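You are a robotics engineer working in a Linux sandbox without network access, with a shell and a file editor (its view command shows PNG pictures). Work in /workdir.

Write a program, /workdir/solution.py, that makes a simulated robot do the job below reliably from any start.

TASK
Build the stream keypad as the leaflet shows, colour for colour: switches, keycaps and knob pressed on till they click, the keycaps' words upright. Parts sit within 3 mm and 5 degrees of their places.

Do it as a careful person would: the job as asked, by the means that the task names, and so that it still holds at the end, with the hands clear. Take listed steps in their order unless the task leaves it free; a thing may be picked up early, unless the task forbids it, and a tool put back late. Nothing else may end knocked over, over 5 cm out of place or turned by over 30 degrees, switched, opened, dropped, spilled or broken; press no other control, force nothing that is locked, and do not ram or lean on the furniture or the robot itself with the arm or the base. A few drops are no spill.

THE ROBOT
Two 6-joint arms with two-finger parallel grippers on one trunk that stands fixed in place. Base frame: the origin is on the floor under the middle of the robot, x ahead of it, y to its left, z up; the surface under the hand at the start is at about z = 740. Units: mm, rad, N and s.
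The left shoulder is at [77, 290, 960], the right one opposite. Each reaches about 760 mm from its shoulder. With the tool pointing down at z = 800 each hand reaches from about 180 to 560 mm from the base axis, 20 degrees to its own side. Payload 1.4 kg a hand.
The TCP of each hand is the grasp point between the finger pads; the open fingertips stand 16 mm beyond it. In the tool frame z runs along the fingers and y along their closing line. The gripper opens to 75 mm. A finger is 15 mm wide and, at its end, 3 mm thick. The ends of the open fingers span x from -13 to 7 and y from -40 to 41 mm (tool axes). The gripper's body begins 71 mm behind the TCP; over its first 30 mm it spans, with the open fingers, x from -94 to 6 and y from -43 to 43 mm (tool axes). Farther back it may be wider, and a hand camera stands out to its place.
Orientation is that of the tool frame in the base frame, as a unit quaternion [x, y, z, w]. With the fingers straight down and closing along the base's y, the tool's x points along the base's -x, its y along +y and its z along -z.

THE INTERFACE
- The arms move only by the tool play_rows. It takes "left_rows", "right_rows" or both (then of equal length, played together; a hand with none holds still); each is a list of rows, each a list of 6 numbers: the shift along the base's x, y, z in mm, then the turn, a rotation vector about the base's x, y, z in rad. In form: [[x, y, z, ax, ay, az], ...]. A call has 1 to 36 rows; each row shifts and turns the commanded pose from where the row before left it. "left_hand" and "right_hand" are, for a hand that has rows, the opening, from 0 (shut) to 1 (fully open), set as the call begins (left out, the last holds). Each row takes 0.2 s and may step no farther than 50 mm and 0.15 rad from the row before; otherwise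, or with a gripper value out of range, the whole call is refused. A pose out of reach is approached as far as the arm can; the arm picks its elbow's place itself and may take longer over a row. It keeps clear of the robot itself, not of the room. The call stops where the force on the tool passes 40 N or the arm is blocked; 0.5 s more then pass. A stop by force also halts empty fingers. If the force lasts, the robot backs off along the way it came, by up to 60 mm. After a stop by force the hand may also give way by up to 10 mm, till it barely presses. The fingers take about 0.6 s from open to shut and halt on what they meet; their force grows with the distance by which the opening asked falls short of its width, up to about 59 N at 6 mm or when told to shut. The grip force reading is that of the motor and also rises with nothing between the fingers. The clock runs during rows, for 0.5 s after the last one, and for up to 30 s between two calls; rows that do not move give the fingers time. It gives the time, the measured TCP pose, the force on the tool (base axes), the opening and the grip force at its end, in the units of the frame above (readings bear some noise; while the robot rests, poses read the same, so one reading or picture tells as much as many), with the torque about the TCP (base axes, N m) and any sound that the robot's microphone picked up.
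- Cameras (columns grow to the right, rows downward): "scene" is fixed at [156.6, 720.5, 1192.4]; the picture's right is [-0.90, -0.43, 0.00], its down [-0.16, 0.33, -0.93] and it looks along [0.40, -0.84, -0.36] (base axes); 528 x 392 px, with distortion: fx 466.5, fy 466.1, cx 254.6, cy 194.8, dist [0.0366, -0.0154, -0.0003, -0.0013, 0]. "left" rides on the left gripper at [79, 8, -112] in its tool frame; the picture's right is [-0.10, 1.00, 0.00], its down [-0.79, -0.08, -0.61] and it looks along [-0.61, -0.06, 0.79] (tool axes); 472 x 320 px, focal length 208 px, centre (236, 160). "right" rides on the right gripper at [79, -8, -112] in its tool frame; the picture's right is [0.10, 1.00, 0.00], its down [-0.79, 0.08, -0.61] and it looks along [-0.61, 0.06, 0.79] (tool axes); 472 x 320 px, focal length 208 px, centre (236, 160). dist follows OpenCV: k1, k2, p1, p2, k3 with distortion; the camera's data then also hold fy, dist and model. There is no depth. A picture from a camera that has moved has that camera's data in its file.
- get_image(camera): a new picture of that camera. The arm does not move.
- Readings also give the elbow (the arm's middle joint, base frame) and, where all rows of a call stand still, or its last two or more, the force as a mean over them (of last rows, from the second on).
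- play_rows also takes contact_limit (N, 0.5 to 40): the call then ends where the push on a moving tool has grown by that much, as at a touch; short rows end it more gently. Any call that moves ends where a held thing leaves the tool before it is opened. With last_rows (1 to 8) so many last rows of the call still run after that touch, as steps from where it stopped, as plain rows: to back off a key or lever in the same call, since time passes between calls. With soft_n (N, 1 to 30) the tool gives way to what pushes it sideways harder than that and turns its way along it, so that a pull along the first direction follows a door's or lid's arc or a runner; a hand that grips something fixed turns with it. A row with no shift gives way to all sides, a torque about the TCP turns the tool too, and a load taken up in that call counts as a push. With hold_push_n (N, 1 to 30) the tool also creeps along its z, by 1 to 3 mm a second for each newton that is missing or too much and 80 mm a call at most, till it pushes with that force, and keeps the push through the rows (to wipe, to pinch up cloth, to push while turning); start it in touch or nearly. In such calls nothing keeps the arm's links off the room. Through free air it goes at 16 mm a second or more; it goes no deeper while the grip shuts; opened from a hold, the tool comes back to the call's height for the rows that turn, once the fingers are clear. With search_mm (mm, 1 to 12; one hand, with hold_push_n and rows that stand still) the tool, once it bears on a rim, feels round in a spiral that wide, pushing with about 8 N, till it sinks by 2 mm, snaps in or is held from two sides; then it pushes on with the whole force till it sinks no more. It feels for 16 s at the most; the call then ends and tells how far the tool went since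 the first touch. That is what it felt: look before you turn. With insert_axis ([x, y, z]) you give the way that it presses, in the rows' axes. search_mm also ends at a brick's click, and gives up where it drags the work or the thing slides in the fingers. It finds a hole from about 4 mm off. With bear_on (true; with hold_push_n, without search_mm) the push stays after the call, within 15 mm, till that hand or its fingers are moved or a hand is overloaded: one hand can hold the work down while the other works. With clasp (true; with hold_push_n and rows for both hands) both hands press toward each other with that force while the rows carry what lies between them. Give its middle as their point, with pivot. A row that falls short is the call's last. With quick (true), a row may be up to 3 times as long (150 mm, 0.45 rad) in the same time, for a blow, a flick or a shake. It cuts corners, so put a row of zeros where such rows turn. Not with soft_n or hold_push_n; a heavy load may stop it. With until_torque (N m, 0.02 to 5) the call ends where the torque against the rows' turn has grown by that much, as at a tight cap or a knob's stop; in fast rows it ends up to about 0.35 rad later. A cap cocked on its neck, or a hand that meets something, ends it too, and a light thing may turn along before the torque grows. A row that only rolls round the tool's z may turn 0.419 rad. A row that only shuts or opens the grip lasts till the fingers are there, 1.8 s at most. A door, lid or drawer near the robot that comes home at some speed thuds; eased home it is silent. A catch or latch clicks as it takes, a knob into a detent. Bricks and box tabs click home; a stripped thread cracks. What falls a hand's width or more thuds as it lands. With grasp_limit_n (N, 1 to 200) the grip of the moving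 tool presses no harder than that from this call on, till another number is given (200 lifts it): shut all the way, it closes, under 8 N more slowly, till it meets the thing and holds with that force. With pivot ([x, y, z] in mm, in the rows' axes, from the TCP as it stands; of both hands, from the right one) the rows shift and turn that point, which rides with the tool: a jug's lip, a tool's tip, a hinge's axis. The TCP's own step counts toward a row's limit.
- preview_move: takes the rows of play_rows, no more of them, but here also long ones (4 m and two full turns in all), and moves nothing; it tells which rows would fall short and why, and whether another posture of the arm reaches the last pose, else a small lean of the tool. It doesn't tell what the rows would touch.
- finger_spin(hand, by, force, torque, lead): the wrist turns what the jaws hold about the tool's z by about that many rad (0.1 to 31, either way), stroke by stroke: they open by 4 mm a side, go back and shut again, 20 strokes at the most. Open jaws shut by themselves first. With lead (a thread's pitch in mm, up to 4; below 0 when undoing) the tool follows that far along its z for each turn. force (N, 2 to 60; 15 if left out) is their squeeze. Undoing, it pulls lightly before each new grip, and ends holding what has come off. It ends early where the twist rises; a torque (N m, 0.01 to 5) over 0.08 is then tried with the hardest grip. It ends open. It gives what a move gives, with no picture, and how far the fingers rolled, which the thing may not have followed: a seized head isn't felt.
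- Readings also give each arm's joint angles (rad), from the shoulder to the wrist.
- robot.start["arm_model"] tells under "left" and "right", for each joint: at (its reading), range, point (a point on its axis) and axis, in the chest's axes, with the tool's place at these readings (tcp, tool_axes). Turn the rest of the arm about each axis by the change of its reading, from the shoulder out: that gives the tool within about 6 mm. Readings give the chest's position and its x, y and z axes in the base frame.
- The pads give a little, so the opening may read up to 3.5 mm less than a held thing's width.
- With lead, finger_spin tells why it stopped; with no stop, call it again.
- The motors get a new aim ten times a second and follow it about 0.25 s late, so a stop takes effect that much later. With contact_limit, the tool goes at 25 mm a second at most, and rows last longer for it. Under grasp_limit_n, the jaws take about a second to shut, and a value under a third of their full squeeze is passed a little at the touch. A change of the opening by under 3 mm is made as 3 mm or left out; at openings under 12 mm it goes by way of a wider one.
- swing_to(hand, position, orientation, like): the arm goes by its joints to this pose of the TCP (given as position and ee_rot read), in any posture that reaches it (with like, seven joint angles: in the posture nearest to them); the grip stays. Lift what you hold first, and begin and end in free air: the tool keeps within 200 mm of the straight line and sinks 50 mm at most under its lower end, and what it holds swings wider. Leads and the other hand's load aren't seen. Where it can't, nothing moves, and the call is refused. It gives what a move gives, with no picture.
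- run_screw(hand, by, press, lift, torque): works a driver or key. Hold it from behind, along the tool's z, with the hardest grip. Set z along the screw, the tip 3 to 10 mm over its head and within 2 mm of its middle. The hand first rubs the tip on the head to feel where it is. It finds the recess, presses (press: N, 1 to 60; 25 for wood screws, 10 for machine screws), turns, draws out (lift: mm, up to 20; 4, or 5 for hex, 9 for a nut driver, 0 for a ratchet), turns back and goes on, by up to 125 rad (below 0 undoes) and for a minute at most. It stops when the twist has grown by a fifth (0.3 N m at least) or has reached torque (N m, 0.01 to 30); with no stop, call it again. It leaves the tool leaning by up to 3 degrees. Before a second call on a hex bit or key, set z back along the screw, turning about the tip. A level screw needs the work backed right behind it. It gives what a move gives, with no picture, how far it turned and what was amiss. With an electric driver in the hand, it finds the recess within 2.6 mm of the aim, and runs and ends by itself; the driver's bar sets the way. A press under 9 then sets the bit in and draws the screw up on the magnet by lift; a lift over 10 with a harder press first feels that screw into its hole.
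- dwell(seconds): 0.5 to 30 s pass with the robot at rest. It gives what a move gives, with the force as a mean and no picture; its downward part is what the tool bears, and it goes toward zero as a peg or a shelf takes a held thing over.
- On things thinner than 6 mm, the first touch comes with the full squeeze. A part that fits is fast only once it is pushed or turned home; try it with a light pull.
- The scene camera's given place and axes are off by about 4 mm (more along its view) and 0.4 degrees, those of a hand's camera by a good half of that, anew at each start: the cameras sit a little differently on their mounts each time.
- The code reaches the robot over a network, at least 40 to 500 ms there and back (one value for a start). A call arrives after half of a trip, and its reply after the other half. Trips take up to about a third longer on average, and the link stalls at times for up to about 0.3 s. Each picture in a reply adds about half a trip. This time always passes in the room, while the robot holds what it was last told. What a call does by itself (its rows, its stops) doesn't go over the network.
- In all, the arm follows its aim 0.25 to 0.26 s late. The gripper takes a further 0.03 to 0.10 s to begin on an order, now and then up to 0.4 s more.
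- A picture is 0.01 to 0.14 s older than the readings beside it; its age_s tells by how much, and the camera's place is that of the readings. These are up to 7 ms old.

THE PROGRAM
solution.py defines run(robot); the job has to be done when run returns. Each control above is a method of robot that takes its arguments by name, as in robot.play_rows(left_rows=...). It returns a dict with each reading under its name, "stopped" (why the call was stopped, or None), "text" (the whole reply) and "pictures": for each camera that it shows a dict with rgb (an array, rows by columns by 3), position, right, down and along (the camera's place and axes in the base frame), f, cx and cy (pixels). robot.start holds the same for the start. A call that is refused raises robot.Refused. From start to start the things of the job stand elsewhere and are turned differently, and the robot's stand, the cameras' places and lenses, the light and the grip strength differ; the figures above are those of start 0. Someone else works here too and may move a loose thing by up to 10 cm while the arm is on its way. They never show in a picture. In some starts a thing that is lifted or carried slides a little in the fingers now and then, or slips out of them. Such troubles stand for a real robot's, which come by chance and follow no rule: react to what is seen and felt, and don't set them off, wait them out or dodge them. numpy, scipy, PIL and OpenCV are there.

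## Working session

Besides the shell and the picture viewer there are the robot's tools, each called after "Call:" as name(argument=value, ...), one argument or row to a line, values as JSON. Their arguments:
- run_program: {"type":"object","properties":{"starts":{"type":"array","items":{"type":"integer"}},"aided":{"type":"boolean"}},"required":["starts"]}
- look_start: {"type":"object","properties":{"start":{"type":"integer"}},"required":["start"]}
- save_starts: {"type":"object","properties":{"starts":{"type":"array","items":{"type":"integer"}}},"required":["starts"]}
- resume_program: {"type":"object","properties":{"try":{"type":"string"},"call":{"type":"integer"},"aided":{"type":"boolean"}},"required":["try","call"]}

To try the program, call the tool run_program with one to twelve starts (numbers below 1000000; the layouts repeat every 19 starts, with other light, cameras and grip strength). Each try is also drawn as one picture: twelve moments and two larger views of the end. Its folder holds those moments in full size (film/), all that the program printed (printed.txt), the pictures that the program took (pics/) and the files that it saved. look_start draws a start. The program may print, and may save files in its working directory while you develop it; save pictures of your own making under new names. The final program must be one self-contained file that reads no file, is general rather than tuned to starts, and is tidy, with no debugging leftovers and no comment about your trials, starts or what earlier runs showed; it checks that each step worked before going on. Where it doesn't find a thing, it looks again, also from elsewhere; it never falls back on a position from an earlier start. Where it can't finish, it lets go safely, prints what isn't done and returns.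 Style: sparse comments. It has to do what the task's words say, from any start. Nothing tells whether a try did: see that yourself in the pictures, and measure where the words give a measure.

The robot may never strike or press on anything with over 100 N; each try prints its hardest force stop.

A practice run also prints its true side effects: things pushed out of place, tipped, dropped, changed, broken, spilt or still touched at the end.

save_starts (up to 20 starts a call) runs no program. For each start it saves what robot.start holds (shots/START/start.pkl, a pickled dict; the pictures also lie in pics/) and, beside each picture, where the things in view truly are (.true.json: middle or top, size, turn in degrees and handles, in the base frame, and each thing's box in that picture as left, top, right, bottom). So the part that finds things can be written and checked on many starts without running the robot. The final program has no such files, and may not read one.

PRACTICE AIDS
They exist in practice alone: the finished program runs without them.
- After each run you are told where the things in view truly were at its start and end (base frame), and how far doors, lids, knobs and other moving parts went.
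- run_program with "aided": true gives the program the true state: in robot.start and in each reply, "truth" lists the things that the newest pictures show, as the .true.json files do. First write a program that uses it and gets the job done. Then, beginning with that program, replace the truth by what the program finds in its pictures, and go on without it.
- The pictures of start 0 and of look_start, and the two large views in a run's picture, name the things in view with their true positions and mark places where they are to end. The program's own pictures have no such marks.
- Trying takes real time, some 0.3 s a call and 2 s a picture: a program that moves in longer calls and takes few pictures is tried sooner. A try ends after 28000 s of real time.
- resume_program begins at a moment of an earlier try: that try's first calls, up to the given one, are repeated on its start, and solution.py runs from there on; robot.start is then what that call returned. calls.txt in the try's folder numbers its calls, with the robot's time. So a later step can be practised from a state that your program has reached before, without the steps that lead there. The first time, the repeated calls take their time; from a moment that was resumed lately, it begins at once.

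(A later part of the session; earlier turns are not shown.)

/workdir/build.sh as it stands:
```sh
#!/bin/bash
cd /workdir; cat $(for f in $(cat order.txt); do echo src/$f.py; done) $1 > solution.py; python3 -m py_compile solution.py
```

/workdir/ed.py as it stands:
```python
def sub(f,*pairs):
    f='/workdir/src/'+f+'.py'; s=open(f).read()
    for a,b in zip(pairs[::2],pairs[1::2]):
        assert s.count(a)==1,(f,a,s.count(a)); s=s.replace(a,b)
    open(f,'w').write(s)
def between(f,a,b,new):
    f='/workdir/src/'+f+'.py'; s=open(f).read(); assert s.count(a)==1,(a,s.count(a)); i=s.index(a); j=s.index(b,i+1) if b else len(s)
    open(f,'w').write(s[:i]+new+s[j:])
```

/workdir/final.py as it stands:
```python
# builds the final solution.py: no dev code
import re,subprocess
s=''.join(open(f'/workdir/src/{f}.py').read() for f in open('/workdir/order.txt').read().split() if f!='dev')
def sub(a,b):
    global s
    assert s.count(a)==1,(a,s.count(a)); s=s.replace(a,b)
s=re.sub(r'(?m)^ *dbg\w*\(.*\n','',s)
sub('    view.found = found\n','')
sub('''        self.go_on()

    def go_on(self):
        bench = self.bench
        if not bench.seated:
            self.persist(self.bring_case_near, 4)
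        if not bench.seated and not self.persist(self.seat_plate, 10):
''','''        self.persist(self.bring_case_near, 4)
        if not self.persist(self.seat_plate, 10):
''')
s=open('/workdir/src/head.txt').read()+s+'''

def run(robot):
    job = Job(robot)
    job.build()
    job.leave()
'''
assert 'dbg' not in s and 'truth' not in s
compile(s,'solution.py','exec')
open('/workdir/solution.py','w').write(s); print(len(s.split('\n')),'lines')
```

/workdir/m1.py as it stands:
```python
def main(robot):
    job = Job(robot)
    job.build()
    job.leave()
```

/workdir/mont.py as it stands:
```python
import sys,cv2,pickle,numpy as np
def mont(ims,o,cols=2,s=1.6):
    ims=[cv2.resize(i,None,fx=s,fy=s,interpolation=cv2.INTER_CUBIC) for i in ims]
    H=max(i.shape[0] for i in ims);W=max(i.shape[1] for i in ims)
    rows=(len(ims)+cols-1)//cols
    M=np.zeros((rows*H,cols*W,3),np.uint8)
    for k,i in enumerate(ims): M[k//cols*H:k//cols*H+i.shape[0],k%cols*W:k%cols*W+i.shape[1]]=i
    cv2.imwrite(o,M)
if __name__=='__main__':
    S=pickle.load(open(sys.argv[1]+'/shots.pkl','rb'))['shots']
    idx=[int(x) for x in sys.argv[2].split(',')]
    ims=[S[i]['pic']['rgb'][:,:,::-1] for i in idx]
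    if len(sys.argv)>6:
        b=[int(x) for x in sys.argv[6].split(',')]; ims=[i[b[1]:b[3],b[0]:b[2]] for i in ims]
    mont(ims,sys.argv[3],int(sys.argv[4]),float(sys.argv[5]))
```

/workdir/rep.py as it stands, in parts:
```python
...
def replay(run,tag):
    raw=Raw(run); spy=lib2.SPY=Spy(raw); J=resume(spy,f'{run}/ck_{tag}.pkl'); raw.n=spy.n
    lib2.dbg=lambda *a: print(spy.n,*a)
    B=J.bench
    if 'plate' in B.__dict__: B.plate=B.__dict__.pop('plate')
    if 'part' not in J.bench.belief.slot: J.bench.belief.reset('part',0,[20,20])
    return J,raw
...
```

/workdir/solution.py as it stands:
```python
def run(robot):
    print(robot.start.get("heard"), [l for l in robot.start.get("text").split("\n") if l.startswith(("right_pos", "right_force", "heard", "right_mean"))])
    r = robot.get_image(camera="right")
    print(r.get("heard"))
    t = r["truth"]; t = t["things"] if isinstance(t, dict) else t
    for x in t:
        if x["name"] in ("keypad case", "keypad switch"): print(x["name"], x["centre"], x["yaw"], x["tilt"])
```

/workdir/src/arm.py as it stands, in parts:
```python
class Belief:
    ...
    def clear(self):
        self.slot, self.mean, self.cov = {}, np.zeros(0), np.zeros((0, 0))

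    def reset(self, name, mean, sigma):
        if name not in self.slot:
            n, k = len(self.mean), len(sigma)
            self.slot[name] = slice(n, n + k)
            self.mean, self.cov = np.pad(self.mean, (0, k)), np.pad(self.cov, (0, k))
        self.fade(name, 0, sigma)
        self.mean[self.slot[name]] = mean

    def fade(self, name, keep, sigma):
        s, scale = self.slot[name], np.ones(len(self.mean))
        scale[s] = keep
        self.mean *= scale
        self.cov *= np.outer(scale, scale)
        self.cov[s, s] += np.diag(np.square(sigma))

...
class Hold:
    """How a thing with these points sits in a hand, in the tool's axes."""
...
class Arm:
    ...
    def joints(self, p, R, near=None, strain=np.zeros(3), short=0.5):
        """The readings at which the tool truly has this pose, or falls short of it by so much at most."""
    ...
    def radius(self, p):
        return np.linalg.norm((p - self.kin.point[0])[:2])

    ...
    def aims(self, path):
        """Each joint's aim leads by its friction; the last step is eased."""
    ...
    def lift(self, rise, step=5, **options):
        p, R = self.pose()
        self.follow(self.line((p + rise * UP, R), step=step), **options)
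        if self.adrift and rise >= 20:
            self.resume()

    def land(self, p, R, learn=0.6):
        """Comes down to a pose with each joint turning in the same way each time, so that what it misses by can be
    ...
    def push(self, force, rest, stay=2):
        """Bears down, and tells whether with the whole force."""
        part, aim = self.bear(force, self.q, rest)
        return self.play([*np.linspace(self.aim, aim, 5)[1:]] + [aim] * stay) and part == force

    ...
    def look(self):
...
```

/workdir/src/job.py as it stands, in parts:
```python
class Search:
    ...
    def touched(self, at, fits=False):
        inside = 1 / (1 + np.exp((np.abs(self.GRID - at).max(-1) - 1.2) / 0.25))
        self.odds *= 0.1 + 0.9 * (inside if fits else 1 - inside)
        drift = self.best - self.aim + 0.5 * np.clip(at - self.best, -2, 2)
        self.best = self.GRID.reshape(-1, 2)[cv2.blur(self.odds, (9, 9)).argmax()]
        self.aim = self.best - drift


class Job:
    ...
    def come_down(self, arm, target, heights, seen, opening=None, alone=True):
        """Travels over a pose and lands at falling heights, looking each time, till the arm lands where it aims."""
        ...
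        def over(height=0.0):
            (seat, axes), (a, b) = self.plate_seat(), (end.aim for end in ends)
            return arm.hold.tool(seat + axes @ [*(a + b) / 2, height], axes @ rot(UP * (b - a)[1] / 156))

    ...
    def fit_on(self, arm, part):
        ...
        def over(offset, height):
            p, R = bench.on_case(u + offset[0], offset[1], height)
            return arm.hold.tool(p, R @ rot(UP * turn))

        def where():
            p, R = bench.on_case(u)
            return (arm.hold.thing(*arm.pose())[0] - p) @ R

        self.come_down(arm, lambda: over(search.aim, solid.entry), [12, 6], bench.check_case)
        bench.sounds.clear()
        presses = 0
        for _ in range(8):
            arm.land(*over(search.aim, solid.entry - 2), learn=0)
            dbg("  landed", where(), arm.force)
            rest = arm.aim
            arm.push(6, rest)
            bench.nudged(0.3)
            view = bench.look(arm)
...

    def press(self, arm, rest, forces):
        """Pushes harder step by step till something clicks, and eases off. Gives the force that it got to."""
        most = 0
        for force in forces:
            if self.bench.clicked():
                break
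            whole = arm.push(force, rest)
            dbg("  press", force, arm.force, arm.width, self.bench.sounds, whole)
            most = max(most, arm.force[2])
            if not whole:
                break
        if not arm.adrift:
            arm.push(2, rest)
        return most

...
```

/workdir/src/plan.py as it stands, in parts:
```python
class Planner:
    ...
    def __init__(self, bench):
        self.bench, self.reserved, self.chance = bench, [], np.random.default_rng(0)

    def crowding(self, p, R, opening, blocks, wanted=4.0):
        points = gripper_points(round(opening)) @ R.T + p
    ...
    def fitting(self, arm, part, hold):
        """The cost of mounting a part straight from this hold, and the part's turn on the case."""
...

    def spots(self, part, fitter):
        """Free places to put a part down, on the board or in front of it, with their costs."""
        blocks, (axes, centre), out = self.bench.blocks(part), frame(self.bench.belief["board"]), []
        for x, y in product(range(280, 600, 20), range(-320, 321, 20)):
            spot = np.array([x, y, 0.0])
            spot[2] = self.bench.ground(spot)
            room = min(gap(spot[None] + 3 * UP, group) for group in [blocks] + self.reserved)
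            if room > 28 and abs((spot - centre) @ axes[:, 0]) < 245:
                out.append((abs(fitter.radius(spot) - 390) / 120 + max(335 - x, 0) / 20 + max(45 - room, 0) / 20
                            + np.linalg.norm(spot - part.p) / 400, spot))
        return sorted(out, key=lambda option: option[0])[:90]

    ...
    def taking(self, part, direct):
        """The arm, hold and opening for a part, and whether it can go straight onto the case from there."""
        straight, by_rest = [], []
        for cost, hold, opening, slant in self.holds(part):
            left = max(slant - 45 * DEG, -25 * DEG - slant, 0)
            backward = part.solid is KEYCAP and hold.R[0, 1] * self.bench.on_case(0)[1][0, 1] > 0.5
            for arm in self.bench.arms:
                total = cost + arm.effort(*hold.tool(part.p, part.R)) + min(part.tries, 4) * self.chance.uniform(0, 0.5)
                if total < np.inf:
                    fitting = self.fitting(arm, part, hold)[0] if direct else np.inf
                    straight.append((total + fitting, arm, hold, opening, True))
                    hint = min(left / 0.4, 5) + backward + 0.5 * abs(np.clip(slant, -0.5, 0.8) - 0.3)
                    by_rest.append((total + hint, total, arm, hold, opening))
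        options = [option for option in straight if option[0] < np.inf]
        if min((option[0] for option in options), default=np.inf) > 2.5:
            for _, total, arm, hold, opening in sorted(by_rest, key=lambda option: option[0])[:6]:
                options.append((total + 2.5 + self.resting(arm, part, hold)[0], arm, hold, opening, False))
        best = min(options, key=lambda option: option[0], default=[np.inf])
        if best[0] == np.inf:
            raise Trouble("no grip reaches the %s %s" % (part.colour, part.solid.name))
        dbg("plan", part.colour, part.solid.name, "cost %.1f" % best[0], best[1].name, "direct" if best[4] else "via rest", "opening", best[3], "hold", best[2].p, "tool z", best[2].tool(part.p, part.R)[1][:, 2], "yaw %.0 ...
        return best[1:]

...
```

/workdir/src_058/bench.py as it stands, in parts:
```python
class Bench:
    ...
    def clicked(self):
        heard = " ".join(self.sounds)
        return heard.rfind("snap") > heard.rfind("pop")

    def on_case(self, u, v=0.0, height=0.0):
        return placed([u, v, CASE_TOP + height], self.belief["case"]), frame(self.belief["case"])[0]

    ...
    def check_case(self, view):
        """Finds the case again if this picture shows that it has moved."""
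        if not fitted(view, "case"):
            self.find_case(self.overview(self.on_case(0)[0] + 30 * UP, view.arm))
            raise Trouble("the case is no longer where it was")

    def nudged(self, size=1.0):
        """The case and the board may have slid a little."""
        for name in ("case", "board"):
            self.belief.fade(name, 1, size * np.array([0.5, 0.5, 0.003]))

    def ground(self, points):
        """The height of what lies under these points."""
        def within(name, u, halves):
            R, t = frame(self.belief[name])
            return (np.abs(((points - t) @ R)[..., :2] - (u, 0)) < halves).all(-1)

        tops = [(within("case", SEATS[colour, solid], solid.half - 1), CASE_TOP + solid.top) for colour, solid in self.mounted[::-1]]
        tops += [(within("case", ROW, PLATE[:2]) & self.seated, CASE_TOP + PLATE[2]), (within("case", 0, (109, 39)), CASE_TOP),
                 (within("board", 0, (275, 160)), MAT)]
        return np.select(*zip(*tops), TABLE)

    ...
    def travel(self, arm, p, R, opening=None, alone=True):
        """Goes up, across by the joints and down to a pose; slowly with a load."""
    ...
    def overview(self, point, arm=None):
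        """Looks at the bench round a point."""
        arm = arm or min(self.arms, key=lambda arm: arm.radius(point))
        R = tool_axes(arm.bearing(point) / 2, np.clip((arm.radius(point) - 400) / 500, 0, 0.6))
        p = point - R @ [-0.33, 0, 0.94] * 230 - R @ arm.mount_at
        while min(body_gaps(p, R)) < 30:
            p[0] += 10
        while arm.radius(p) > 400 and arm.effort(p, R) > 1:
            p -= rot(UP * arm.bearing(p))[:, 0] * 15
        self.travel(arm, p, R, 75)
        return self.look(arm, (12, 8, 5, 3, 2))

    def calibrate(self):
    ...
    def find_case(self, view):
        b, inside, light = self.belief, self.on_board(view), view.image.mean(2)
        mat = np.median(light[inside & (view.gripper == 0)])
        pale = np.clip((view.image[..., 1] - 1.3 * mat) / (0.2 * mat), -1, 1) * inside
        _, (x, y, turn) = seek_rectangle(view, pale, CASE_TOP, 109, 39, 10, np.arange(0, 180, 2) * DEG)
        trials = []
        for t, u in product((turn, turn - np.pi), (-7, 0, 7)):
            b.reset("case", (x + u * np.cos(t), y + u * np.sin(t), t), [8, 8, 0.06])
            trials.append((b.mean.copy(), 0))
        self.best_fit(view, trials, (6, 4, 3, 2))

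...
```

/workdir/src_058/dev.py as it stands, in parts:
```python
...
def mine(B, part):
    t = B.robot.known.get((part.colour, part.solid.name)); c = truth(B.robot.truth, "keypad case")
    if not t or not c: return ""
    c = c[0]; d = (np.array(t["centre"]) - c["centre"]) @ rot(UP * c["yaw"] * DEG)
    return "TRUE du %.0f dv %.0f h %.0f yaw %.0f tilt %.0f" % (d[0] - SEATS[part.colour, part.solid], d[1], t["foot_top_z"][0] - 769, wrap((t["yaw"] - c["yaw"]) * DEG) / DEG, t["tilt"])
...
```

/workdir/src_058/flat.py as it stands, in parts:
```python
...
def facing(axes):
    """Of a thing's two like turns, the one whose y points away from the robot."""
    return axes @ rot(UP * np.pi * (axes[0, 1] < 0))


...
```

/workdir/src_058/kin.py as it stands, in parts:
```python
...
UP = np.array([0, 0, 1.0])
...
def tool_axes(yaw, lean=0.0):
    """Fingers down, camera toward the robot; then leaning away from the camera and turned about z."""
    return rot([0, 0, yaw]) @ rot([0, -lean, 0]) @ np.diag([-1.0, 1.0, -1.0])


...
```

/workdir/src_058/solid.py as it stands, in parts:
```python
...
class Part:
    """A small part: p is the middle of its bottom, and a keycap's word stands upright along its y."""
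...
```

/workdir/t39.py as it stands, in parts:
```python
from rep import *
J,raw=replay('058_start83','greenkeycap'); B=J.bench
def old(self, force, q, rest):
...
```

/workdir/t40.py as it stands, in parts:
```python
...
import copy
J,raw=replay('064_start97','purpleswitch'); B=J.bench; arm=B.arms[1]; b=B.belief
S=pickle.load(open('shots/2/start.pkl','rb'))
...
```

```bash
cd /workdir; cp -r src src_062; python - <<'E'
from ed import *
between('job', '''        self.come_down(arm, lambda: over(search.aim, solid.entry), [12, 6], bench.check_case)
''', '''    def press(self, arm, rest, forces):''', '''        def entered():
            return bench.clicked() or where()[2] < solid.entry - (0.8 if solid is KEYCAP else 2)

        self.come_down(arm, lambda: over(search.aim, solid.entry), [12, 6], bench.check_case)
        bench.sounds.clear()
        presses = 0
        for _ in range(8):
            arm.land(*over(search.aim, solid.entry - 2), learn=0)
            dbg("  landed", where(), arm.force)
            rest = arm.aim
            arm.push(6, rest)
            bench.nudged(0.3)
            view = bench.look(arm)
            at, eased = where(), not entered()
            dbg("  touch", search.best, at, arm.force, arm.width, view.tally, mine(bench, part), bench.sounds)
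            if eased:
                arm.push(0, rest, stay=0)
                dbg("  eased", where(), bench.sounds)
            if entered():
                at = where()
                rest = arm.aims([arm.q, arm.joints(*over(at, max(at[2] - 2, solid.seat + 1)))])[-1]
                self.press(arm, rest, (7, 13, 19) if solid is SWITCH else (7, 13, 19, 24, 29, 35))
                presses += 1
                dbg("  pressed", where(), mine(bench, part))
                if bench.clicked() or (solid is SWITCH and min(at[2], where()[2]) < solid.entry - 3):
                    found.append(np.clip(at[:2], -2, 2))
                    return True
                arm.push(0, rest, stay=0)
            search.touched(at[:2])
            if not bench.clicked():
                arm.lift(20)
            if bench.clicked() or where()[2] < solid.entry - 1:
                return True
            if presses == 3:
                break
        part.tries += 1
        del found[1:]
        bench.doubt(arm)
        return False

''')
sub('bench', '''        self.travel(arm, p, R, 75)
        return self.look(arm, (12, 8, 5, 3, 2))
''', '''        self.travel(arm, p, R, None if arm.hold else 75)
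        return self.look(arm, (12, 8, 5, 3, 2))
''', '''    def ground(self, points):''', '''    def doubt(self, arm):
        """Loosens what is believed of an arm and the case, and finds the case anew."""
        self.belief.fade(arm.name, 1, arm.ERRORS / 4)
        self.nudged(4)
        self.find_case(self.overview(self.on_case(0)[0] + 30 * UP, arm))

    def ground(self, points):''', '''            self.find_case(self.overview(self.on_case(0)[0] + 30 * UP, view.arm))
            raise''', '''            self.doubt(view.arm)
            raise''')
sub('plan', '''        self.bench, self.reserved, self.chance = bench, [], np.random.default_rng(0)
''', '''        self.bench, self.reserved, self.chance = bench, [], np.random.default_rng(0)
        self.rests = dict.fromkeys(SEATS, 0)
''', '''    def spots(self, part, fitter):''', '''    def easiest(self, part):
        """The cost of mounting a part from the best hold there is."""
        seat, axes = self.bench.on_case(0)
        turns = [facing(axes) @ tool_axes(np.pi / 2, lean) for lean in self.LEANS[4:8]]
        holds = [Hold((seat + part.solid.low * UP - R[:, 2] * TIP, R), seat, axes, part.solid.points) for R in turns]
        return min(self.fitting(arm, part, hold)[0] for arm, hold in product(self.bench.arms, holds))

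    def spots(self, part, fitter):''', '''        if min((option[0] for option in options), default=np.inf) > 2.5:
''', '''        detour = 2 + min(self.easiest(part), 9) + 1.5 * max(self.rests[part.colour, part.solid] - 1, 0)
        if min((option[0] for option in options), default=np.inf) > detour:
''', '''options.append((total + 2.5 + self.resting''', '''options.append((total + detour + self.resting''',
'''        dbg("plan", part.colour, part.solid.name, "cost %.1f" % best[0],''', '''        self.rests[part.colour, part.solid] += direct and not best[4]
        dbg("plan", part.colour, part.solid.name, "cost %.1f detour %.1f" % (best[0], detour),''')
E
cat src/scout.py; grep -n "def tool_axes" -A8 src/kin.py
```

```text
TURNS = np.diag([0, 0, 0, 0.2, 0.2, 0.2])[3:]


class Scout:
    """Finds the small parts by their colours, and their kinds and poses by fitting their solids."""
    CELL = 3.0
    GRID = np.moveaxis(np.mgrid[170:800:CELL, -480:480:CELL, 0:1], 0, -1)[:, :, 0]

    def __init__(self, bench, plan):
        self.bench, self.plan, self.empty, self.last, self.anyhow = bench, plan, [], {}, False

    def solids(self, colour):
        return [solid for other, solid in SEATS if other == colour and (colour, solid) not in self.bench.mounted]

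    def distances(self, point):
        return np.linalg.norm((self.GRID - point)[..., :2], axis=-1)

    def lookalikes(self, view, colour, grow):
        """Where a picture has this colour but no loose part: on the plate, the circuit board or a mounted part."""
        bench = self.bench
        hulls = [points for (other, _), points in zip(bench.mounted, bench.hulls(loose=False)) if other == colour]
        for v, half in (((-15.5, 2), (15.5, 2)) if bench.seated else ((0, 17.5),)) * (colour == "green"):
            hulls.append(placed(box(ROW, v, 87.5, half, CASE_TOP, CASE_TOP + 1), bench.belief["case"]))
        brass = cover(view, bench.plate_hull() * (colour in ("yellow", "orange")), grow)
        if colour == "orange":
            brass[cv2.cvtColor(cv2.blur(view.image, (3, 3)), cv2.COLOR_RGB2HSV)[..., 0] < 26] = 0
        return brass | cover(view, hulls, grow)

    def patch(self, view, colour, middle):
        return Patch(view, colour, middle, view.fingers | self.lookalikes(view, colour, 1), 18)

    def evidence(self, view, colour, grid):
        """How much each point of a grid looks like a part of this colour, and how well the view shows it."""
        bench, b = self.bench, self.bench.belief
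        hulls = bench.hulls(loose=False)
        if colour in ("white", "yellow", "orange"):
            hulls += bench.rim_hulls()
        if colour == "white":
            hulls += bench.case_hull() + bench.plate_hull()
        points = grid + UP * (bench.ground(grid) + 8)[..., None]
        pixels = view.pixel(points)
        known = (sample(view.gripper, pixels) == 0) & (pixels > 0).all(-1) & (pixels < view.size - 1).all(-1)
        known &= ((points - view.at) @ view.axes[:, 2] > 30) & (grid[..., 0] < b["board"][0] + 190)
        free = sample(cover(view, hulls, 2) | self.lookalikes(view, colour, 2), pixels) == 0
        if colour == "white":
            light = np.log(sample(view.image.min(2), pixels) + 8)
            ground = cv2.morphologyEx(light, cv2.MORPH_OPEN, np.ones((11, 11)))
            vivid = sample(np.ptp(view.image, axis=2) / (view.image.max(2) + 8), pixels) * free > 0.38
            score = np.clip((light - ground - 0.12) / 0.2, 0, 1) * (cv2.dilate(np.uint8(vivid), np.ones((7, 7))) == 0)
        else:
            score = sample(tinted(view.image, colour).astype(np.float32), pixels)
            free &= cv2.dilate(np.uint8(cv2.blur(score * free, (25, 25)) > 0.42), np.ones((25, 25))) == 0
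        score, known = (score * known * free).astype(np.float32), known.astype(np.float32)
        inner = cv2.blur(score, (5, 5))
        outer = (cv2.blur(score, (17, 17)) * 17 ** 2 - cv2.blur(score, (11, 11)) * 11 ** 2) / (17 ** 2 - 11 ** 2)
        near = np.minimum(220 / np.linalg.norm(points - view.at, axis=-1), 1.2) ** 3
        return inner - 2 * outer, cv2.blur(known, (5, 5)) ** 3 * near

    def survey(self, views, colour, grid):
        scores, weights = np.array([self.evidence(view, colour, grid) for view in views]).swapaxes(0, 1)
        return (scores * weights).sum(0) / (weights.sum(0) + 0.05), weights.sum(0)

    def note(self, views, skip=None):
        """Brings the list of loose parts up to date with these pictures, and gives how well they show the bench."""
        bench, seen = self.bench, 0
        for colour in filter(self.solids, ("white", *HUES)):
            score, seen = self.survey(views, colour, self.GRID)
            for part in [part for part in bench.loose if part.colour == colour]:
                near = self.distances(part.middle()) < 14
                if part is not skip and colour != "white" and near.any() and seen[near].min() > 0.5:
                    peak = np.where(near, score, -1).argmax()
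                    part.p[:2] += (self.GRID.reshape(-1, 3)[peak] - part.middle())[:2] * (not part.known)
                    if score.flat[peak] < 0.05:
                        self.lose(part)
                        continue
                score[self.distances(part.middle()) < 24] = 0
            for other, point in self.empty:
                score[self.distances(point) < 18 * (other == colour)] = 0
            while True:
                held = [arm.hold.part for arm in bench.arms if arm.hold and arm.hold.part]
                missing = len(self.solids(colour)) > sum(part.colour == colour for part in bench.loose + held)
                if score.max() < (0.15 if missing else 1 if colour == "white" else 0.45):
                    break
                spot = self.GRID.reshape(-1, 3)[score.argmax()]
                bench.loose.append(Part(colour, spot + UP * bench.ground(spot)))
                dbg("  noted", colour, spot, "%.2f" % score.max())
                score[self.distances(spot) < 24] = 0
        return seen

    def lose(self, part):
        dbg("  lost", part.colour, part.p)
        self.last[part.colour] = part.p
        if part in self.bench.loose:
            self.bench.loose.remove(part)

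    def find(self, colour, solid):
        """A loose part with its pose. Where it is missing, looks first round its last place and then all over."""
        bench, seen = self.bench, 0
        for _ in range(16):
            parts = [part for part in bench.loose if part.colour == colour and (part.solid is solid or not part.known)]
            for part in sorted(parts, key=lambda part: not part.known):
                if self.inspect(part) and part.solid is solid:
                    return part
            reach = np.minimum(*(self.distances(arm.kin.point[0]) for arm in bench.arms))
            odds = 0.03 + np.exp(-(self.distances(self.last.get(colour, np.array([400, 0, 0]))) / 120) ** 2)
            odds *= np.exp(-3 * seen) * (reach < 640) * (self.GRID[..., 0] > 220)
            point = self.GRID.reshape(-1, 3)[np.where((reach < 600) & (self.GRID[..., 0] > 250), cv2.blur(odds, (40, 40)), 0).argmax()]
            dbg("  search", colour, point)
            seen = seen + self.note([bench.overview(point + UP * MAT)])
        self.empty, self.anyhow = [], self.anyhow or colour == "white"
        for part in bench.loose:
            part.known &= part.colour != colour
        raise Trouble("the %s %s is not to be seen" % (colour, solid.name))

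    def inspect(self, part):
        """Looks at a part from close by till its kind and pose are clear, and tells whether it is there at all."""
        bench, views = self.bench, []
        while len(views) < 5:
            arm, p, R = self.plan.viewpoint(part.middle(), views)
            bench.travel(arm, p, R, 60)
            views.append(bench.look(arm, (8, 5, 3, 2)))
            best, *others = self.identify(part, views, self.solids(part.colour))
            rivals = [fit.merit for fit in others if fit.solid is not best.solid or fit.R[:, 2] @ best.R[:, 2] < 0.9]
            legible = best.solid is not KEYCAP or best.R[2, 2] < 0.97 or best.word[0] - best.word[1:].max() > 0.9
            dbg_fit(bench, part, views, best, rivals)
            blank = part.colour == "white" and len(views) > 2 and best.word[0] < 1.5 and not self.anyhow
            if best.areas[-1] < -60 or (len(views) > 1 and best.area < 0) or blank:
                self.empty.append((part.colour, part.middle()))
                self.lose(part)
                self.note(views[-1:])
                return False
            part.solid, (part.p, part.R), part.word = best.solid, best.poses[-1], best.word
            if len(views) > 1 and legible and best.merit > max(rivals, default=-np.inf) + 25:
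                break
        part.known = True
        bench.belief.reset("part", part.middle()[:2], [20, 20])
        sight_part(bench.belief, views[-1], part.middle())
        self.note(views, part)
        return True

    def track(self, part, view, hold=None):
        """Corrects a part's pose by one picture; fingers that have shut on it have turned and centred it."""
        belief, middle, R, ways = self.bench.belief, part.middle(), part.R, TURNS[2:] / 2
        if hold:
            p, held = hold.thing(view.p, view.R)
            across = unit(view.R[:, 1] * [1, 1, 0])
            shift = across * ((p + held @ part.solid.middle - middle) @ across)
            middle = middle + shift
            belief.mean[belief.slot["part"]] += shift[:2]
            belief.fade("part", 1, 0.4 + 2 * np.abs(across[:2]))
            R, ways = rot(UP * rotvec(held @ R.T)[2]) @ R, [np.r_[3 * np.cross(across, UP), 0, 0, 0], np.r_[0, 0, 0, 0.01 * UP]]
        patch = self.patch(view, part.colour, middle)
        fit = Fit([patch], part.solid, middle, R, part.points()[:, 2].min(), ways, 0.3 if hold else 4).refine(5)
        if not hold:
            moved = Fit([patch], part.solid, middle, R, fit.floor, ways).align(10).refine(5)
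            fit = max(fit, moved, key=lambda fit: fit.merit)
        dbg_track(self.bench, part, view, fit, hold)
        if not hold and (fit.gain[0] < 130 or (fit.area < -120 and fit.word[0] < 0.8)):
            self.lose(part)
            raise Trouble("the %s is no longer where it was" % part)
        part.p, part.R, part.word = fit.p, fit.R, part.word + fit.word
        part.p = part.p + sight_part(belief, view, part.middle()) - part.middle()
        dbg("    sighted", part.p - fit.p)

    def locate(self, part, views, reach):
        """The likeliest middle of a part within this reach of where it was."""
        n = int(reach / self.CELL) + 12
        around = part.middle() * [1, 1, 0] + np.moveaxis(np.mgrid[-n:n + 1, -n:n + 1, 0:1], 0, -1)[:, :, 0] * self.CELL
        far = np.linalg.norm(around - around[n, n], axis=-1)
        score = cv2.GaussianBlur(self.survey(views, part.colour, around)[0], (0, 0), 1) - 0.3 * (far / reach) ** 2
        spot = around.reshape(-1, 3)[score.argmax()]
        return spot + UP * (self.bench.ground(spot) + 8)

    def by_word(self, patches, spot, floor):
        """The fit of an upright keycap that its word alone suggests."""
        p, tried = np.r_[spot[:2], floor], []
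        for yaw in np.arange(0, 90, 7.5) * DEG:
            read = [read_word(patch.view, patch.colour, p, rot(UP * yaw), 36) for patch in patches]
            tried += [(sum(scores[k] for scores, _ in read), yaw + k * np.pi / 2, [(s[k], d[k]) for s, d in read]) for k in range(4)]
        _, yaw, found = max(tried, key=lambda t: t[0])
        fit = Fit(patches, KEYCAP, spot, rot(UP * yaw), floor, TURNS[2:]).align(8)
        for i, (score, shift) in enumerate(found):
            fit.first[i] = spot + shift if score > 0.5 else fit.first[i]
        return fit

    def identify(self, part, views, solids):
        """The fits of these solids to the part, in all the ways it may lie, with the best first."""
        spot, fits = self.locate(part, views, 25), []
        floor = spot[2] - 8
        patches = [self.patch(view, part.colour, spot) for view in views]
        for solid in solids:
            tried = []
            for tilt in (*solid.rests, 0.55, 1.1, 2.5):
                for turn in np.arange(0, 2 * np.pi / (solid.sides if tilt in (0, np.pi) else 1), np.pi / (6 if tilt else 12)):
                    fit = Fit(patches, solid, spot, rot(UP * turn) @ rot([tilt, 0, 0]), floor, TURNS[2 * (tilt in solid.rests):])
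                    fit.doubt = 0 if tilt == 0 else 10 + 5 * (tilt not in solid.rests) + 15 * (tilt > 2)
                    tried.append(fit.align(8))
            tried.sort(key=lambda fit: fit.doubt - fit.area)
            chosen = []
            for fit in tried:
                if all(other.axes[:, 2] @ fit.axes[:, 2] < 0.9 for other in chosen) and (len(chosen) < 4 or abs(fit.axes[2, 2]) > 0.99):
                    chosen.append(fit)
            if solid is KEYCAP:
                chosen.append(self.by_word(patches, spot, floor))
            for fit in chosen:
                fit.doubt += 15 * any(other.known and other is not part and str(other) == part.colour + " " + solid.name
                                      for other in self.bench.loose)
                fits.append(fit.turn_to_word().refine(3).turn_to_word().refine(3))
        return sorted(fits, key=lambda fit: -fit.merit)
37:def tool_axes(yaw, lean=0.0):
38-    """Fingers down, camera toward the robot; then leaning away from the camera and turned about z."""
39-    return rot([0, 0, yaw]) @ rot([0, -lean, 0]) @ np.diag([-1.0, 1.0, -1.0])
40-
41-
42-class Kinematics:
43-    def __init__(self, model, chest):
44-        use = [i for i, r in enumerate(model["range"]) if r[1] > r[0]]
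45-        self.use = use
```

```bash
cd /workdir; python - <<'E'
from ed import *
sub('bench', '''        trials = []
        for t, u in product((turn, turn - np.pi), (-7, 0, 7)):
            b.reset("case", (x + u * np.cos(t), y + u * np.sin(t), t), [8, 8, 0.06])
            trials.append((b.mean.copy(), 0))
''', '''        places, trials = [b["case"].copy()] if "case" in b.slot else [], []
        for place in places + [(x + u * np.cos(t), y + u * np.sin(t), t) for t in (turn, turn - np.pi) for u in (-7, 0, 7)]:
            b.reset("case", place, [8, 8, 0.06])
            trials.append((b.mean.copy(), 0))
''')
E
./build.sh m1.py; cat lib2.py | head -20; cat > t50.py <<'E'
from rep import *
import time
for run,tag in (('058_start83','greenkeycap'),('064_start97','purpleswitch')):
    J,raw=replay(run,tag); B=J.bench
    print(run,B.belief['case'])
    for c,s,u in LEAFLET:
        p=Part(c,[400,0,749]); p.solid=s; t=time.time(); e=J.plan.easiest(p)
        print(c,s.name,'%.2f'%e,'r %.0f'%min(a.radius(B.on_case(u)[0]) for a in B.arms),'%.2fs'%(time.time()-t))
E
python t50.py
```

```text
import os; os.environ["OMP_NUM_THREADS"]=os.environ["OPENBLAS_NUM_THREADS"]="1"
import pickle,sys,glob,json,os,io,time
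_cwd=os.getcwd(); os.chdir('/tmp')
for f in open('/workdir/order.txt').read().split(): exec(compile(open(f'/workdir/src/{f}.py').read(),f'/workdir/src/{f}.py','exec'))
os.chdir(_cwd)
from mont import mont
dbg=print
def revive(v):
    v.image=v.rgb.astype(np.float32); return v
def close(run):
    d=load(glob.glob(f'/workdir/runs/{run}/close.pkl')[0])
    for v in d['views']+[o[3] for o in d['out']]: revive(v)
    return d
def crop(v,p,r=30,gamma=0.75):
    c=np.round(v.pixel(p)).astype(int).clip(0,[471,319]); im=cv2.copyMakeBorder(v.rgb[:,:,::-1],r,r,r,r,0)[c[1]:c[1]+2*r,c[0]:c[0]+2*r]
    return np.clip((im/255.)**gamma*275,0,255).astype(np.uint8)
def show(P,s=5):
    im=P.image
    a=cv2.resize(np.clip((im[:,:,::-1]/255)**.75*275,0,255).astype(np.uint8),None,fx=s,fy=s,interpolation=cv2.INTER_CUBIC)
    px=((P.view.pixel(P.solid.points@P.R.T+P.p)-P.low+.5)*s-.5)
058_start83 [534.4 -35.2  -1.6]
red switch 0.85 r 542 0.04s
yellow switch 1.08 r 553 0.04s
blue switch 1.14 r 559 0.04s
green switch 1.00 r 546 0.04s
purple switch 0.74 r 534 0.04s
orange switch 0.62 r 523 0.04s
white keycap 0.95 r 542 0.05s
green keycap 1.88 r 553 0.06s
orange keycap 2.74 r 559 0.05s
red keycap 1.94 r 546 0.05s
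blue keycap 1.54 r 534 0.06s
yellow keycap 0.62 r 523 0.05s
teal knob 0.41 r 505 0.17s
064_start97 [521.7   7.5  -1.6]
red switch 0.50 r 512 0.04s
yellow switch 0.61 r 522 0.04s
blue switch 0.73 r 533 0.03s
green switch 0.95 r 544 0.03s
purple switch 0.98 r 544 0.04s
orange switch 0.70 r 531 0.03s
white keycap 0.50 r 512 0.05s
green keycap 0.61 r 522 0.05s
orange keycap 0.99 r 533 0.05s
red keycap 1.78 r 544 0.05s
blue keycap 1.78 r 544 0.05s
yellow keycap 0.83 r 531 0.05s
teal knob 0.45 r 508 0.18s
```

Call:
run_program(
  starts=[96,102,97,95,100,101],
  aided=true,
)

```text
start 96: the program ran to its end; ended at 1655 s after 763 calls; force stops 0; side effects: none; picture: runs/068_start96/film.png
truly, at the start (base frame, mm): keypad case middle [627.0, 130.0, 766.0], turned -90.0 degrees; switch plate middle [717.0, 130.0, 759.0], turned -90.0 degrees; keypad switch middle [407.0, -125.0, 748.0], turned 157.0 degrees; stream keycap middle [448.0, 156.0, 745.0], turned 67.0 degrees; keypad switch middle [511.0, 223.0, 757.0], turned 87.0 degrees; stream keycap middle [490.0, -68.0, 754.0], turned 164.0 degrees; keypad switch middle [317.0, 199.0, 748.0], turned -114.0 degrees; stream keycap middle [394.0, 115.0, 745.0], turned -150.0 degrees; keypad switch middle [453.0, -101.0, 748.0], turned -5.0 degrees; stream keycap middle [648.0, -102.0, 754.0], turned 26.0 degrees; keypad switch middle [376.0, 246.0, 748.0], turned -74.0 degrees; stream keycap middle [452.0, 328.0, 745.0], turned 86.0 degrees; keypad switch middle [488.0, 328.0, 757.0], turned -126.0 degrees; stream keycap middle [426.0, 279.0, 745.0], turned 97.0 degrees; volume knob middle [396.0, 29.0, 748.0], turned -132.0 degrees; keypad work board middle [622.0, 130.0, 748.0], turned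 -90.0 degrees
truly, at the end (base frame, mm): keypad case middle [522.0, 43.0, 766.0], turned -92.0 degrees; switch plate middle [522.0, 60.0, 771.0], turned -92.0 degrees; keypad switch middle [525.0, 120.0, 777.0], turned 178.0 degrees; stream keycap middle [525.0, 120.0, 787.0], turned -92.0 degrees; keypad switch middle [524.0, 96.0, 777.0], turned 88.0 degrees; stream keycap middle [524.0, 96.0, 787.0], turned -92.0 degrees; keypad switch middle [523.0, 72.0, 777.0], turned 178.0 degrees; stream keycap middle [523.0, 72.0, 787.0], turned -94.0 degrees; keypad switch middle [522.0, 48.0, 777.0], turned -3.0 degrees; stream keycap middle [522.0, 48.0, 787.0], turned -92.0 degrees; keypad switch middle [521.0, 24.0, 777.0], turned -94.0 degrees; stream keycap middle [521.0, 24.0, 787.0], turned -92.0 degrees; keypad switch middle [520.0, 0.0, 777.0], turned -92.0 degrees; stream keycap middle [520.0, 0.0, 787.0], turned -93.0 degrees; volume knob middle [518.0, -45.0, 780.0], turned -141.0 degrees
The keypad is built.

start 102: the program ran to its end; ended at 1939 s after 847 calls; force stops 0; side effects: none; picture: runs/068_start102/film.png
truly, at the start (base frame, mm): keypad case middle [633.0, 43.0, 766.0], turned -89.0 degrees; switch plate middle [723.0, 44.0, 759.0], turned -89.0 degrees; keypad switch middle [507.0, -49.0, 757.0], turned 115.0 degrees; stream keycap middle [548.0, 262.0, 754.0], turned -68.0 degrees; keypad switch middle [416.0, 188.0, 748.0], turned -89.0 degrees; stream keycap middle [609.0, -165.0, 754.0], turned 139.0 degrees; keypad switch middle [546.0, 15.0, 757.0], turned -82.0 degrees; stream keycap middle [389.0, -20.0, 745.0], turned 64.0 degrees; keypad switch middle [550.0, -268.0, 747.0], turned -108.0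 degrees; stream keycap middle [525.0, -213.0, 754.0], turned 26.0 degrees; keypad switch middle [415.0, 151.0, 748.0], turned -120.0 degrees; stream keycap middle [435.0, 0.0, 745.0], turned 142.0 degrees; keypad switch middle [449.0, 184.0, 747.0], turned -159.0 degrees; stream keycap middle [585.0, 249.0, 754.0], turned 116.0 degrees; volume knob middle [425.0, -71.0, 748.0], turned -70.0 degrees; keypad work board middle [628.0, 43.0, 748.0], turned -89.0 degrees
truly, at the end (base frame, mm): keypad case middle [533.0, -25.0, 766.0], turned -90.0 degrees; switch plate middle [533.0, -8.0, 771.0], turned -90.0 degrees; stream keycap middle [534.0, 52.0, 787.0], turned -89.0 degrees; keypad switch middle [533.0, 28.0, 777.0], turned -89.0 degrees; stream keycap middle [533.0, 28.0, 787.0], turned -90.0 degrees; keypad switch middle [533.0, 4.0, 777.0], turned -91.0 degrees; stream keycap middle [533.0, 4.0, 787.0], turned -90.0 degrees; keypad switch middle [533.0, -20.0, 777.0], turned 91.0 degrees; stream keycap middle [533.0, -20.0, 787.0], turned -90.0 degrees; keypad switch middle [533.0, -44.0, 777.0], turned 179.0 degrees; stream keycap middle [533.0, -44.0, 787.0], turned -91.0 degrees; keypad switch middle [533.0, -68.0, 777.0], turned -90.0 degrees; stream keycap middle [533.0, -68.0, 787.0], turned -90.0 degrees; volume knob middle [532.0, -113.0, 780.0], turned -104.0 degrees; teal t-shirt middle [652.0, 470.0, 751.0], its own corners (two of the hem, then the upper outer ends) [[495.0, 424.0, 749.0], [495.0, 516.0, 750.0], [597.0, 570.0, 750.0], [597.0, 369.0, 750.0]], the middle of its top edge [469.0, 470.0, 742.0], 28% lying open
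The keypad is built.

start 97: the program ran to its end; ended at 1733 s after 736 calls; force stops 0; side effects: none; picture: runs/068_start97/film.png
truly, at the start (base frame, mm): keypad case middle [627.0, 80.0, 766.0], turned -90.0 degrees; switch plate middle [717.0, 80.0, 759.0], turned -90.0 degrees; keypad switch middle [596.0, -167.0, 757.0], turned 50.0 degrees; stream keycap middle [428.0, 200.0, 745.0], turned -163.0 degrees; keypad switch middle [358.0, 62.0, 748.0], turned -147.0 degrees; stream keycap middle [418.0, -156.0, 745.0], turned -62.0 degrees; keypad switch middle [548.0, 308.0, 757.0], turned -30.0 degrees; stream keycap middle [550.0, 269.0, 754.0], turned 46.0 degrees; keypad switch middle [610.0, -124.0, 757.0], turned -152.0 degrees; stream keycap middle [608.0, -71.0, 754.0], turned -9.0 degrees; keypad switch middle [516.0, 78.0, 757.0], turned 0.0 degrees; stream keycap middle [489.0, 268.0, 754.0], turned -26.0 degrees; keypad switch middle [434.0, 39.0, 748.0], turned -45.0 degrees; stream keycap middle [453.0, 108.0, 751.0], turned -119.0 degrees; volume knob middle [492.0, -145.0, 757.0], turned 112.0 degrees; keypad work board middle [622.0, 80.0, 748.0], turned -90.0 degrees
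truly, at the end (base frame, mm): keypad case middle [522.0, 9.0, 766.0], turned -92.0 degrees; switch plate middle [522.0, 26.0, 771.0], turned -92.0 degrees; keypad switch middle [524.0, 86.0, 777.0], turned -2.0 degrees; stream keycap middle [524.0, 86.0, 787.0], turned -93.0 degrees; stream keycap middle [524.0, 62.0, 787.0], turned -93.0 degrees; keypad switch middle [523.0, 38.0, 777.0], turned -2.0 degrees; stream keycap middle [523.0, 38.0, 787.0], turned -92.0 degrees; keypad switch middle [522.0, 14.0, 777.0], turned 178.0 degrees; stream keycap middle [522.0, 14.0, 787.0], turned -92.0 degrees; keypad switch middle [521.0, -10.0, 777.0], turned -92.0 degrees; stream keycap middle [521.0, -10.0, 787.0], turned -93.0 degrees; keypad switch middle [521.0, -34.0, 777.0], turned -92.0 degrees; stream keycap middle [521.0, -34.0, 787.0], turned -91.0 degrees; volume knob middle [519.0, -79.0, 780.0], turned 107.0 degrees
The keypad is built.

start 95: the program ran to its end; ended at 2171 s after 816 calls; force stops 0; side effects: none; picture: runs/068_start95/film.png
truly, at the start (base frame, mm): keypad case middle [627.0, -20.0, 766.0], turned -90.0 degrees; switch plate middle [717.0, -20.0, 759.0], turned -90.0 degrees; keypad switch middle [530.0, -266.0, 757.0], turned -91.0 degrees; stream keycap middle [416.0, 138.0, 745.0], turned 162.0 degrees; keypad switch middle [377.0, 92.0, 748.0], turned 156.0 degrees; stream keycap middle [450.0, -149.0, 745.0], turned -4.0 degrees; keypad switch middle [447.0, 61.0, 747.0], turned 177.0 degrees; stream keycap middle [383.0, -72.0, 745.0], turned 47.0 degrees; keypad switch middle [475.0, -227.0, 757.0], turned 63.0 degrees; stream keycap middle [419.0, -207.0, 745.0], turned -124.0 degrees; keypad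 switch middle [494.0, -17.0, 757.0], turned -85.0 degrees; stream keycap middle [457.0, 214.0, 752.0], turned 47.0 degrees; keypad switch middle [418.0, 1.0, 748.0], turned -61.0 degrees; stream keycap middle [536.0, 167.0, 754.0], turned -118.0 degrees; volume knob middle [367.0, -153.0, 748.0], turned -178.0 degrees; keypad work board middle [622.0, -20.0, 748.0], turned -90.0 degrees
truly, at the end (base frame, mm): keypad case middle [524.0, 49.0, 766.0], turned -87.0 degrees; switch plate middle [523.0, 66.0, 771.0], turned -87.0 degrees; keypad switch middle [521.0, 126.0, 777.0], turned -87.0 degrees; stream keycap middle [521.0, 126.0, 787.0], turned -87.0 degrees; keypad switch middle [522.0, 102.0, 777.0], turned -87.0 degrees; stream keycap middle [522.0, 102.0, 787.0], turned -87.0 degrees; keypad switch middle [523.0, 78.0, 777.0], turned 3.0 degrees; stream keycap middle [523.0, 78.0, 787.0], turned -88.0 degrees; keypad switch middle [524.0, 54.0, 777.0], turned 92.0 degrees; stream keycap middle [524.0, 54.0, 787.0], turned -88.0 degrees; keypad switch middle [525.0, 30.0, 777.0], turned 3.0 degrees; stream keycap middle [525.0, 30.0, 787.0], turned -87.0 degrees; keypad switch middle [526.0, 6.0, 777.0], turned -87.0 degrees; stream keycap middle [526.0, 6.0, 787.0], turned -87.0 degrees; volume knob middle [528.0, -39.0, 780.0], turned 107.0 degrees; teal t-shirt middle [652.0, 420.0, 751.0], its own corners (two of the hem, then the upper outer ends) [[495.0, 374.0, 749.0], [495.0, 466.0, 750.0], [597.0, 520.0, 750.0], [597.0, 319.0, 750.0]], the middle of its top edge [469.0, 420.0, 742.0], 28% lying open
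Trying again: the blue switch is no longer where it was
The keypad is built.

start 100: the program ran to its end; ended at 1730 s after 749 calls; force stops 0; side effects: none; picture: runs/068_start100/film.png
truly, at the start (base frame, mm): keypad case middle [583.0, -19.0, 766.0], turned -89.0 degrees; switch plate middle [673.0, -17.0, 759.0], turned -89.0 degrees; keypad switch middle [469.0, -224.0, 757.0], turned -1.0 degrees; stream keycap middle [496.0, 71.0, 754.0], turned 156.0 degrees; keypad switch middle [344.0, -20.0, 748.0], turned 152.0 degrees; stream keycap middle [338.0, -128.0, 745.0], turned -86.0 degrees; keypad switch middle [496.0, -48.0, 757.0], turned -82.0 degrees; stream keycap middle [334.0, -72.0, 745.0], turned 38.0 degrees; keypad switch middle [425.0, -228.0, 757.0], turned 49.0 degrees; stream keycap middle [376.0, -154.0, 745.0], turned 25.0 degrees; keypad switch middle [343.0, 60.0, 748.0], turned -71.0 degrees; stream keycap middle [383.0, 48.0, 745.0], turned 53.0 degrees; keypad switch middle [305.0, 119.0, 748.0], turned 45.0 degrees; stream keycap middle [526.0, 192.0, 754.0], turned -7.0 degrees; volume knob middle [360.0, -222.0, 748.0], turned 77.0 degrees; keypad work board middle [578.0, -19.0, 748.0], turned -89.0 degrees
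truly, at the end (base frame, mm): keypad case middle [485.0, -22.0, 766.0], turned -88.0 degrees; switch plate middle [485.0, -5.0, 771.0], turned -88.0 degrees; keypad switch middle [483.0, 55.0, 777.0], turned 2.0 degrees; stream keycap middle [483.0, 55.0, 787.0], turned -89.0 degrees; keypad switch middle [484.0, 31.0, 777.0], turned -179.0 degrees; stream keycap middle [484.0, 31.0, 787.0], turned -89.0 degrees; keypad switch middle [484.0, 7.0, 777.0], turned -89.0 degrees; stream keycap middle [484.0, 7.0, 787.0], turned -87.0 degrees; keypad switch middle [485.0, -17.0, 777.0], turned 2.0 degrees; stream keycap middle [485.0, -17.0, 787.0], turned -89.0 degrees; keypad switch middle [486.0, -41.0, 777.0], turned -88.0 degrees; stream keycap middle [486.0, -41.0, 787.0], turned -89.0 degrees; keypad switch middle [487.0, -65.0, 777.0], turned 2.0 degrees; stream keycap middle [487.0, -65.0, 787.0], turned -88.0 degrees; volume knob middle [488.0, -110.0, 780.0], turned 67.0 degrees; teal t-shirt middle [602.0, 420.0, 751.0], its own corners (two of the hem, then the upper outer ends) [[445.0, 374.0, 749.0], [445.0, 466.0, 750.0], [547.0, 520.0, 750.0], [547.0, 319.0, 750.0]], the middle of its top edge [419.0, 420.0, 742.0], 28% lying open
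The keypad is built.

start 101: the program ran to its end; ended at 1601 s after 696 calls; force stops 0; side effects: none; picture: runs/068_start101/film.png
truly, at the start (base frame, mm): keypad case middle [627.0, -70.0, 766.0], turned -90.0 degrees; switch plate middle [717.0, -70.0, 759.0], turned -90.0 degrees; keypad switch middle [492.0, -316.0, 757.0], turned -30.0 degrees; stream keycap middle [540.0, 164.0, 754.0], turned -49.0 degrees; keypad switch middle [517.0, 111.0, 757.0], turned -19.0 degrees; stream keycap middle [601.0, -280.0, 754.0], turned -57.0 degrees; keypad switch middle [507.0, 19.0, 757.0], turned -126.0 degrees; stream keycap middle [480.0, 163.0, 754.0], turned -2.0 degrees; keypad switch middle [467.0, -257.0, 757.0], turned 156.0 degrees; stream keycap middle [369.0, -217.0, 745.0], turned -97.0 degrees; keypad switch middle [449.0, 90.0, 748.0], turned -9.0 degrees; stream keycap middle [400.0, -76.0, 745.0], turned -2.0 degrees; keypad switch middle [429.0, 49.0, 748.0], turned -131.0 degrees; stream keycap middle [406.0, -26.0, 745.0], turned 17.0 degrees; volume knob middle [543.0, -297.0, 757.0], turned -95.0 degrees
truly, at the end (base frame, mm): keypad case middle [524.0, -5.0, 766.0], turned -87.0 degrees; switch plate middle [523.0, 11.0, 771.0], turned -87.0 degrees; keypad switch middle [519.0, 71.0, 777.0], turned 3.0 degrees; stream keycap middle [519.0, 71.0, 787.0], turned -87.0 degrees; keypad switch middle [521.0, 47.0, 777.0], turned 4.0 degrees; stream keycap middle [521.0, 47.0, 787.0], turned -86.0 degrees; keypad switch middle [522.0, 23.0, 777.0], turned -87.0 degrees; stream keycap middle [522.0, 23.0, 787.0], turned -87.0 degrees; keypad switch middle [524.0, 0.0, 777.0], turned 93.0 degrees; stream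 keycap middle [524.0, 0.0, 787.0], turned -87.0 degrees; keypad switch middle [525.0, -24.0, 777.0], turned 3.0 degrees; stream keycap middle [525.0, -24.0, 787.0], turned -85.0 degrees; keypad switch middle [527.0, -48.0, 777.0], turned -176.0 degrees; stream keycap middle [527.0, -48.0, 787.0], turned -87.0 degrees; volume knob middle [529.0, -93.0, 780.0], turned -90.0 degrees; teal t-shirt middle [652.0, 370.0, 751.0], its own corners (two of the hem, then the upper outer ends) [[495.0, 324.0, 749.0], [495.0, 416.0, 750.0], [597.0, 470.0, 750.0], [597.0, 269.0, 750.0]], the middle of its top edge [469.0, 370.0, 742.0], 28% lying open
The keypad is built.
```

```bash
cd /workdir; python final.py; cp solution.py solution_068.py; for d in runs/068_*; do echo $d $(grep -c "via rest" $d/out.txt) rests $(grep -c " touch " $d/out.txt) touches $(grep -c "thumbed" $d/out.txt) thumbs $(grep -c "refit " $d/out.txt) refits; grep -E "TROUBLE|BUG|STOP|NO CLICK|SHORT|eased.*snap" $d/out.txt | cut -c1-200; done; grep -h "plan " runs/068_start102/out.txt | cut -c1-90
```

```text
2114 lines
runs/068_start100 3 rests 20 touches 3 thumbs 0 refits
runs/068_start101 4 rests 14 touches 1 thumbs 3 refits
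runs/068_start102 9 rests 13 touches 4 thumbs 1 refits
runs/068_start95 8 rests 19 touches 2 thumbs 4 refits
53 TROUBLE the blue switch is no longer where it was ['    self.come_down(arm, lambda: hold.tool(part.p, part.R), [24, 18], lambda view: self.scout.track(part, view), opening)', '    raise Trouble("th
runs/068_start96 6 rests 14 touches 4 thumbs 0 refits
runs/068_start97 6 rests 16 touches 1 thumbs 0 refits
27 plan red switch cost 4.3 detour 3.8 right via rest opening 25.3 hold [ 5.9  0.  22.1] t
52 plan blue switch cost 11.6 detour 11.0 right via rest opening 25.3 hold [ 7.2  0.  21.5
167 plan red switch cost 0.9 detour 2.8 left direct opening 25.3 hold [ 3.9 -0.  22.3] too
218 plan yellow switch cost 1.1 detour 3.1 left direct opening 25.3 hold [ 5.9 -0.  22.1] 
250 plan blue switch cost 1.2 detour 3.2 right direct opening 25.3 hold [ 5.9  0.  22.1] t
303 plan green switch cost 9.1 detour 3.0 right via rest opening 25.3 hold [-10.2   0.   1
331 plan green switch cost 4.5 detour 3.0 right via rest opening 25.3 hold [-7.5  0.  20.9
355 plan green switch cost 1.1 detour 4.5 right direct opening 25.3 hold [ 5.9 -0.  22.1] 
398 plan purple switch cost 0.9 detour 2.8 right direct opening 25.3 hold [ 5.9  0.  22.1]
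443 plan orange switch cost 4.8 detour 2.6 right via rest opening 25.3 hold [-7.5 -0.  20.
469 plan orange switch cost 0.7 detour 2.6 right direct opening 25.3 hold [ 3.9 -0.  22.3]
517 plan white keycap cost 1.8 detour 2.9 left direct opening 27.5 hold [ 4.2  0.  18.4] t
551 plan green keycap cost 4.8 detour 3.9 right via rest opening 27.5 hold [ 5.  -0.  18.1
573 plan green keycap cost 1.9 detour 3.9 left direct opening 27.5 hold [ 4.2  0.  18.4] t
609 plan orange keycap cost 5.2 detour 4.8 right via rest opening 27.5 hold [ 1.3  0.  18.
631 plan orange keycap cost 2.9 detour 4.8 left direct opening 27.5 hold [ 4.2  0.  18.4] 
666 plan red keycap cost 3.6 detour 4.6 right direct opening 27.5 hold [ 7.8  0.  16.7] to
698 plan blue keycap cost 4.2 detour 3.6 right via rest opening 27.5 hold [ 2.7  0.  18.4]
724 plan blue keycap cost 1.6 detour 3.6 right direct opening 27.5 hold [ 2.7 -0.  18.4] t
756 plan yellow keycap cost 3.9 detour 2.6 left via rest opening 27.5 hold [ 2.7 -0.  18.4
783 plan yellow keycap cost 0.6 detour 2.6 right direct opening 27.5 hold [ 2.7  0.  18.4]
817 plan teal knob cost 0.4 detour 2.4 right direct opening 32.6 hold [ 3.5 -0.  21.1] too
```

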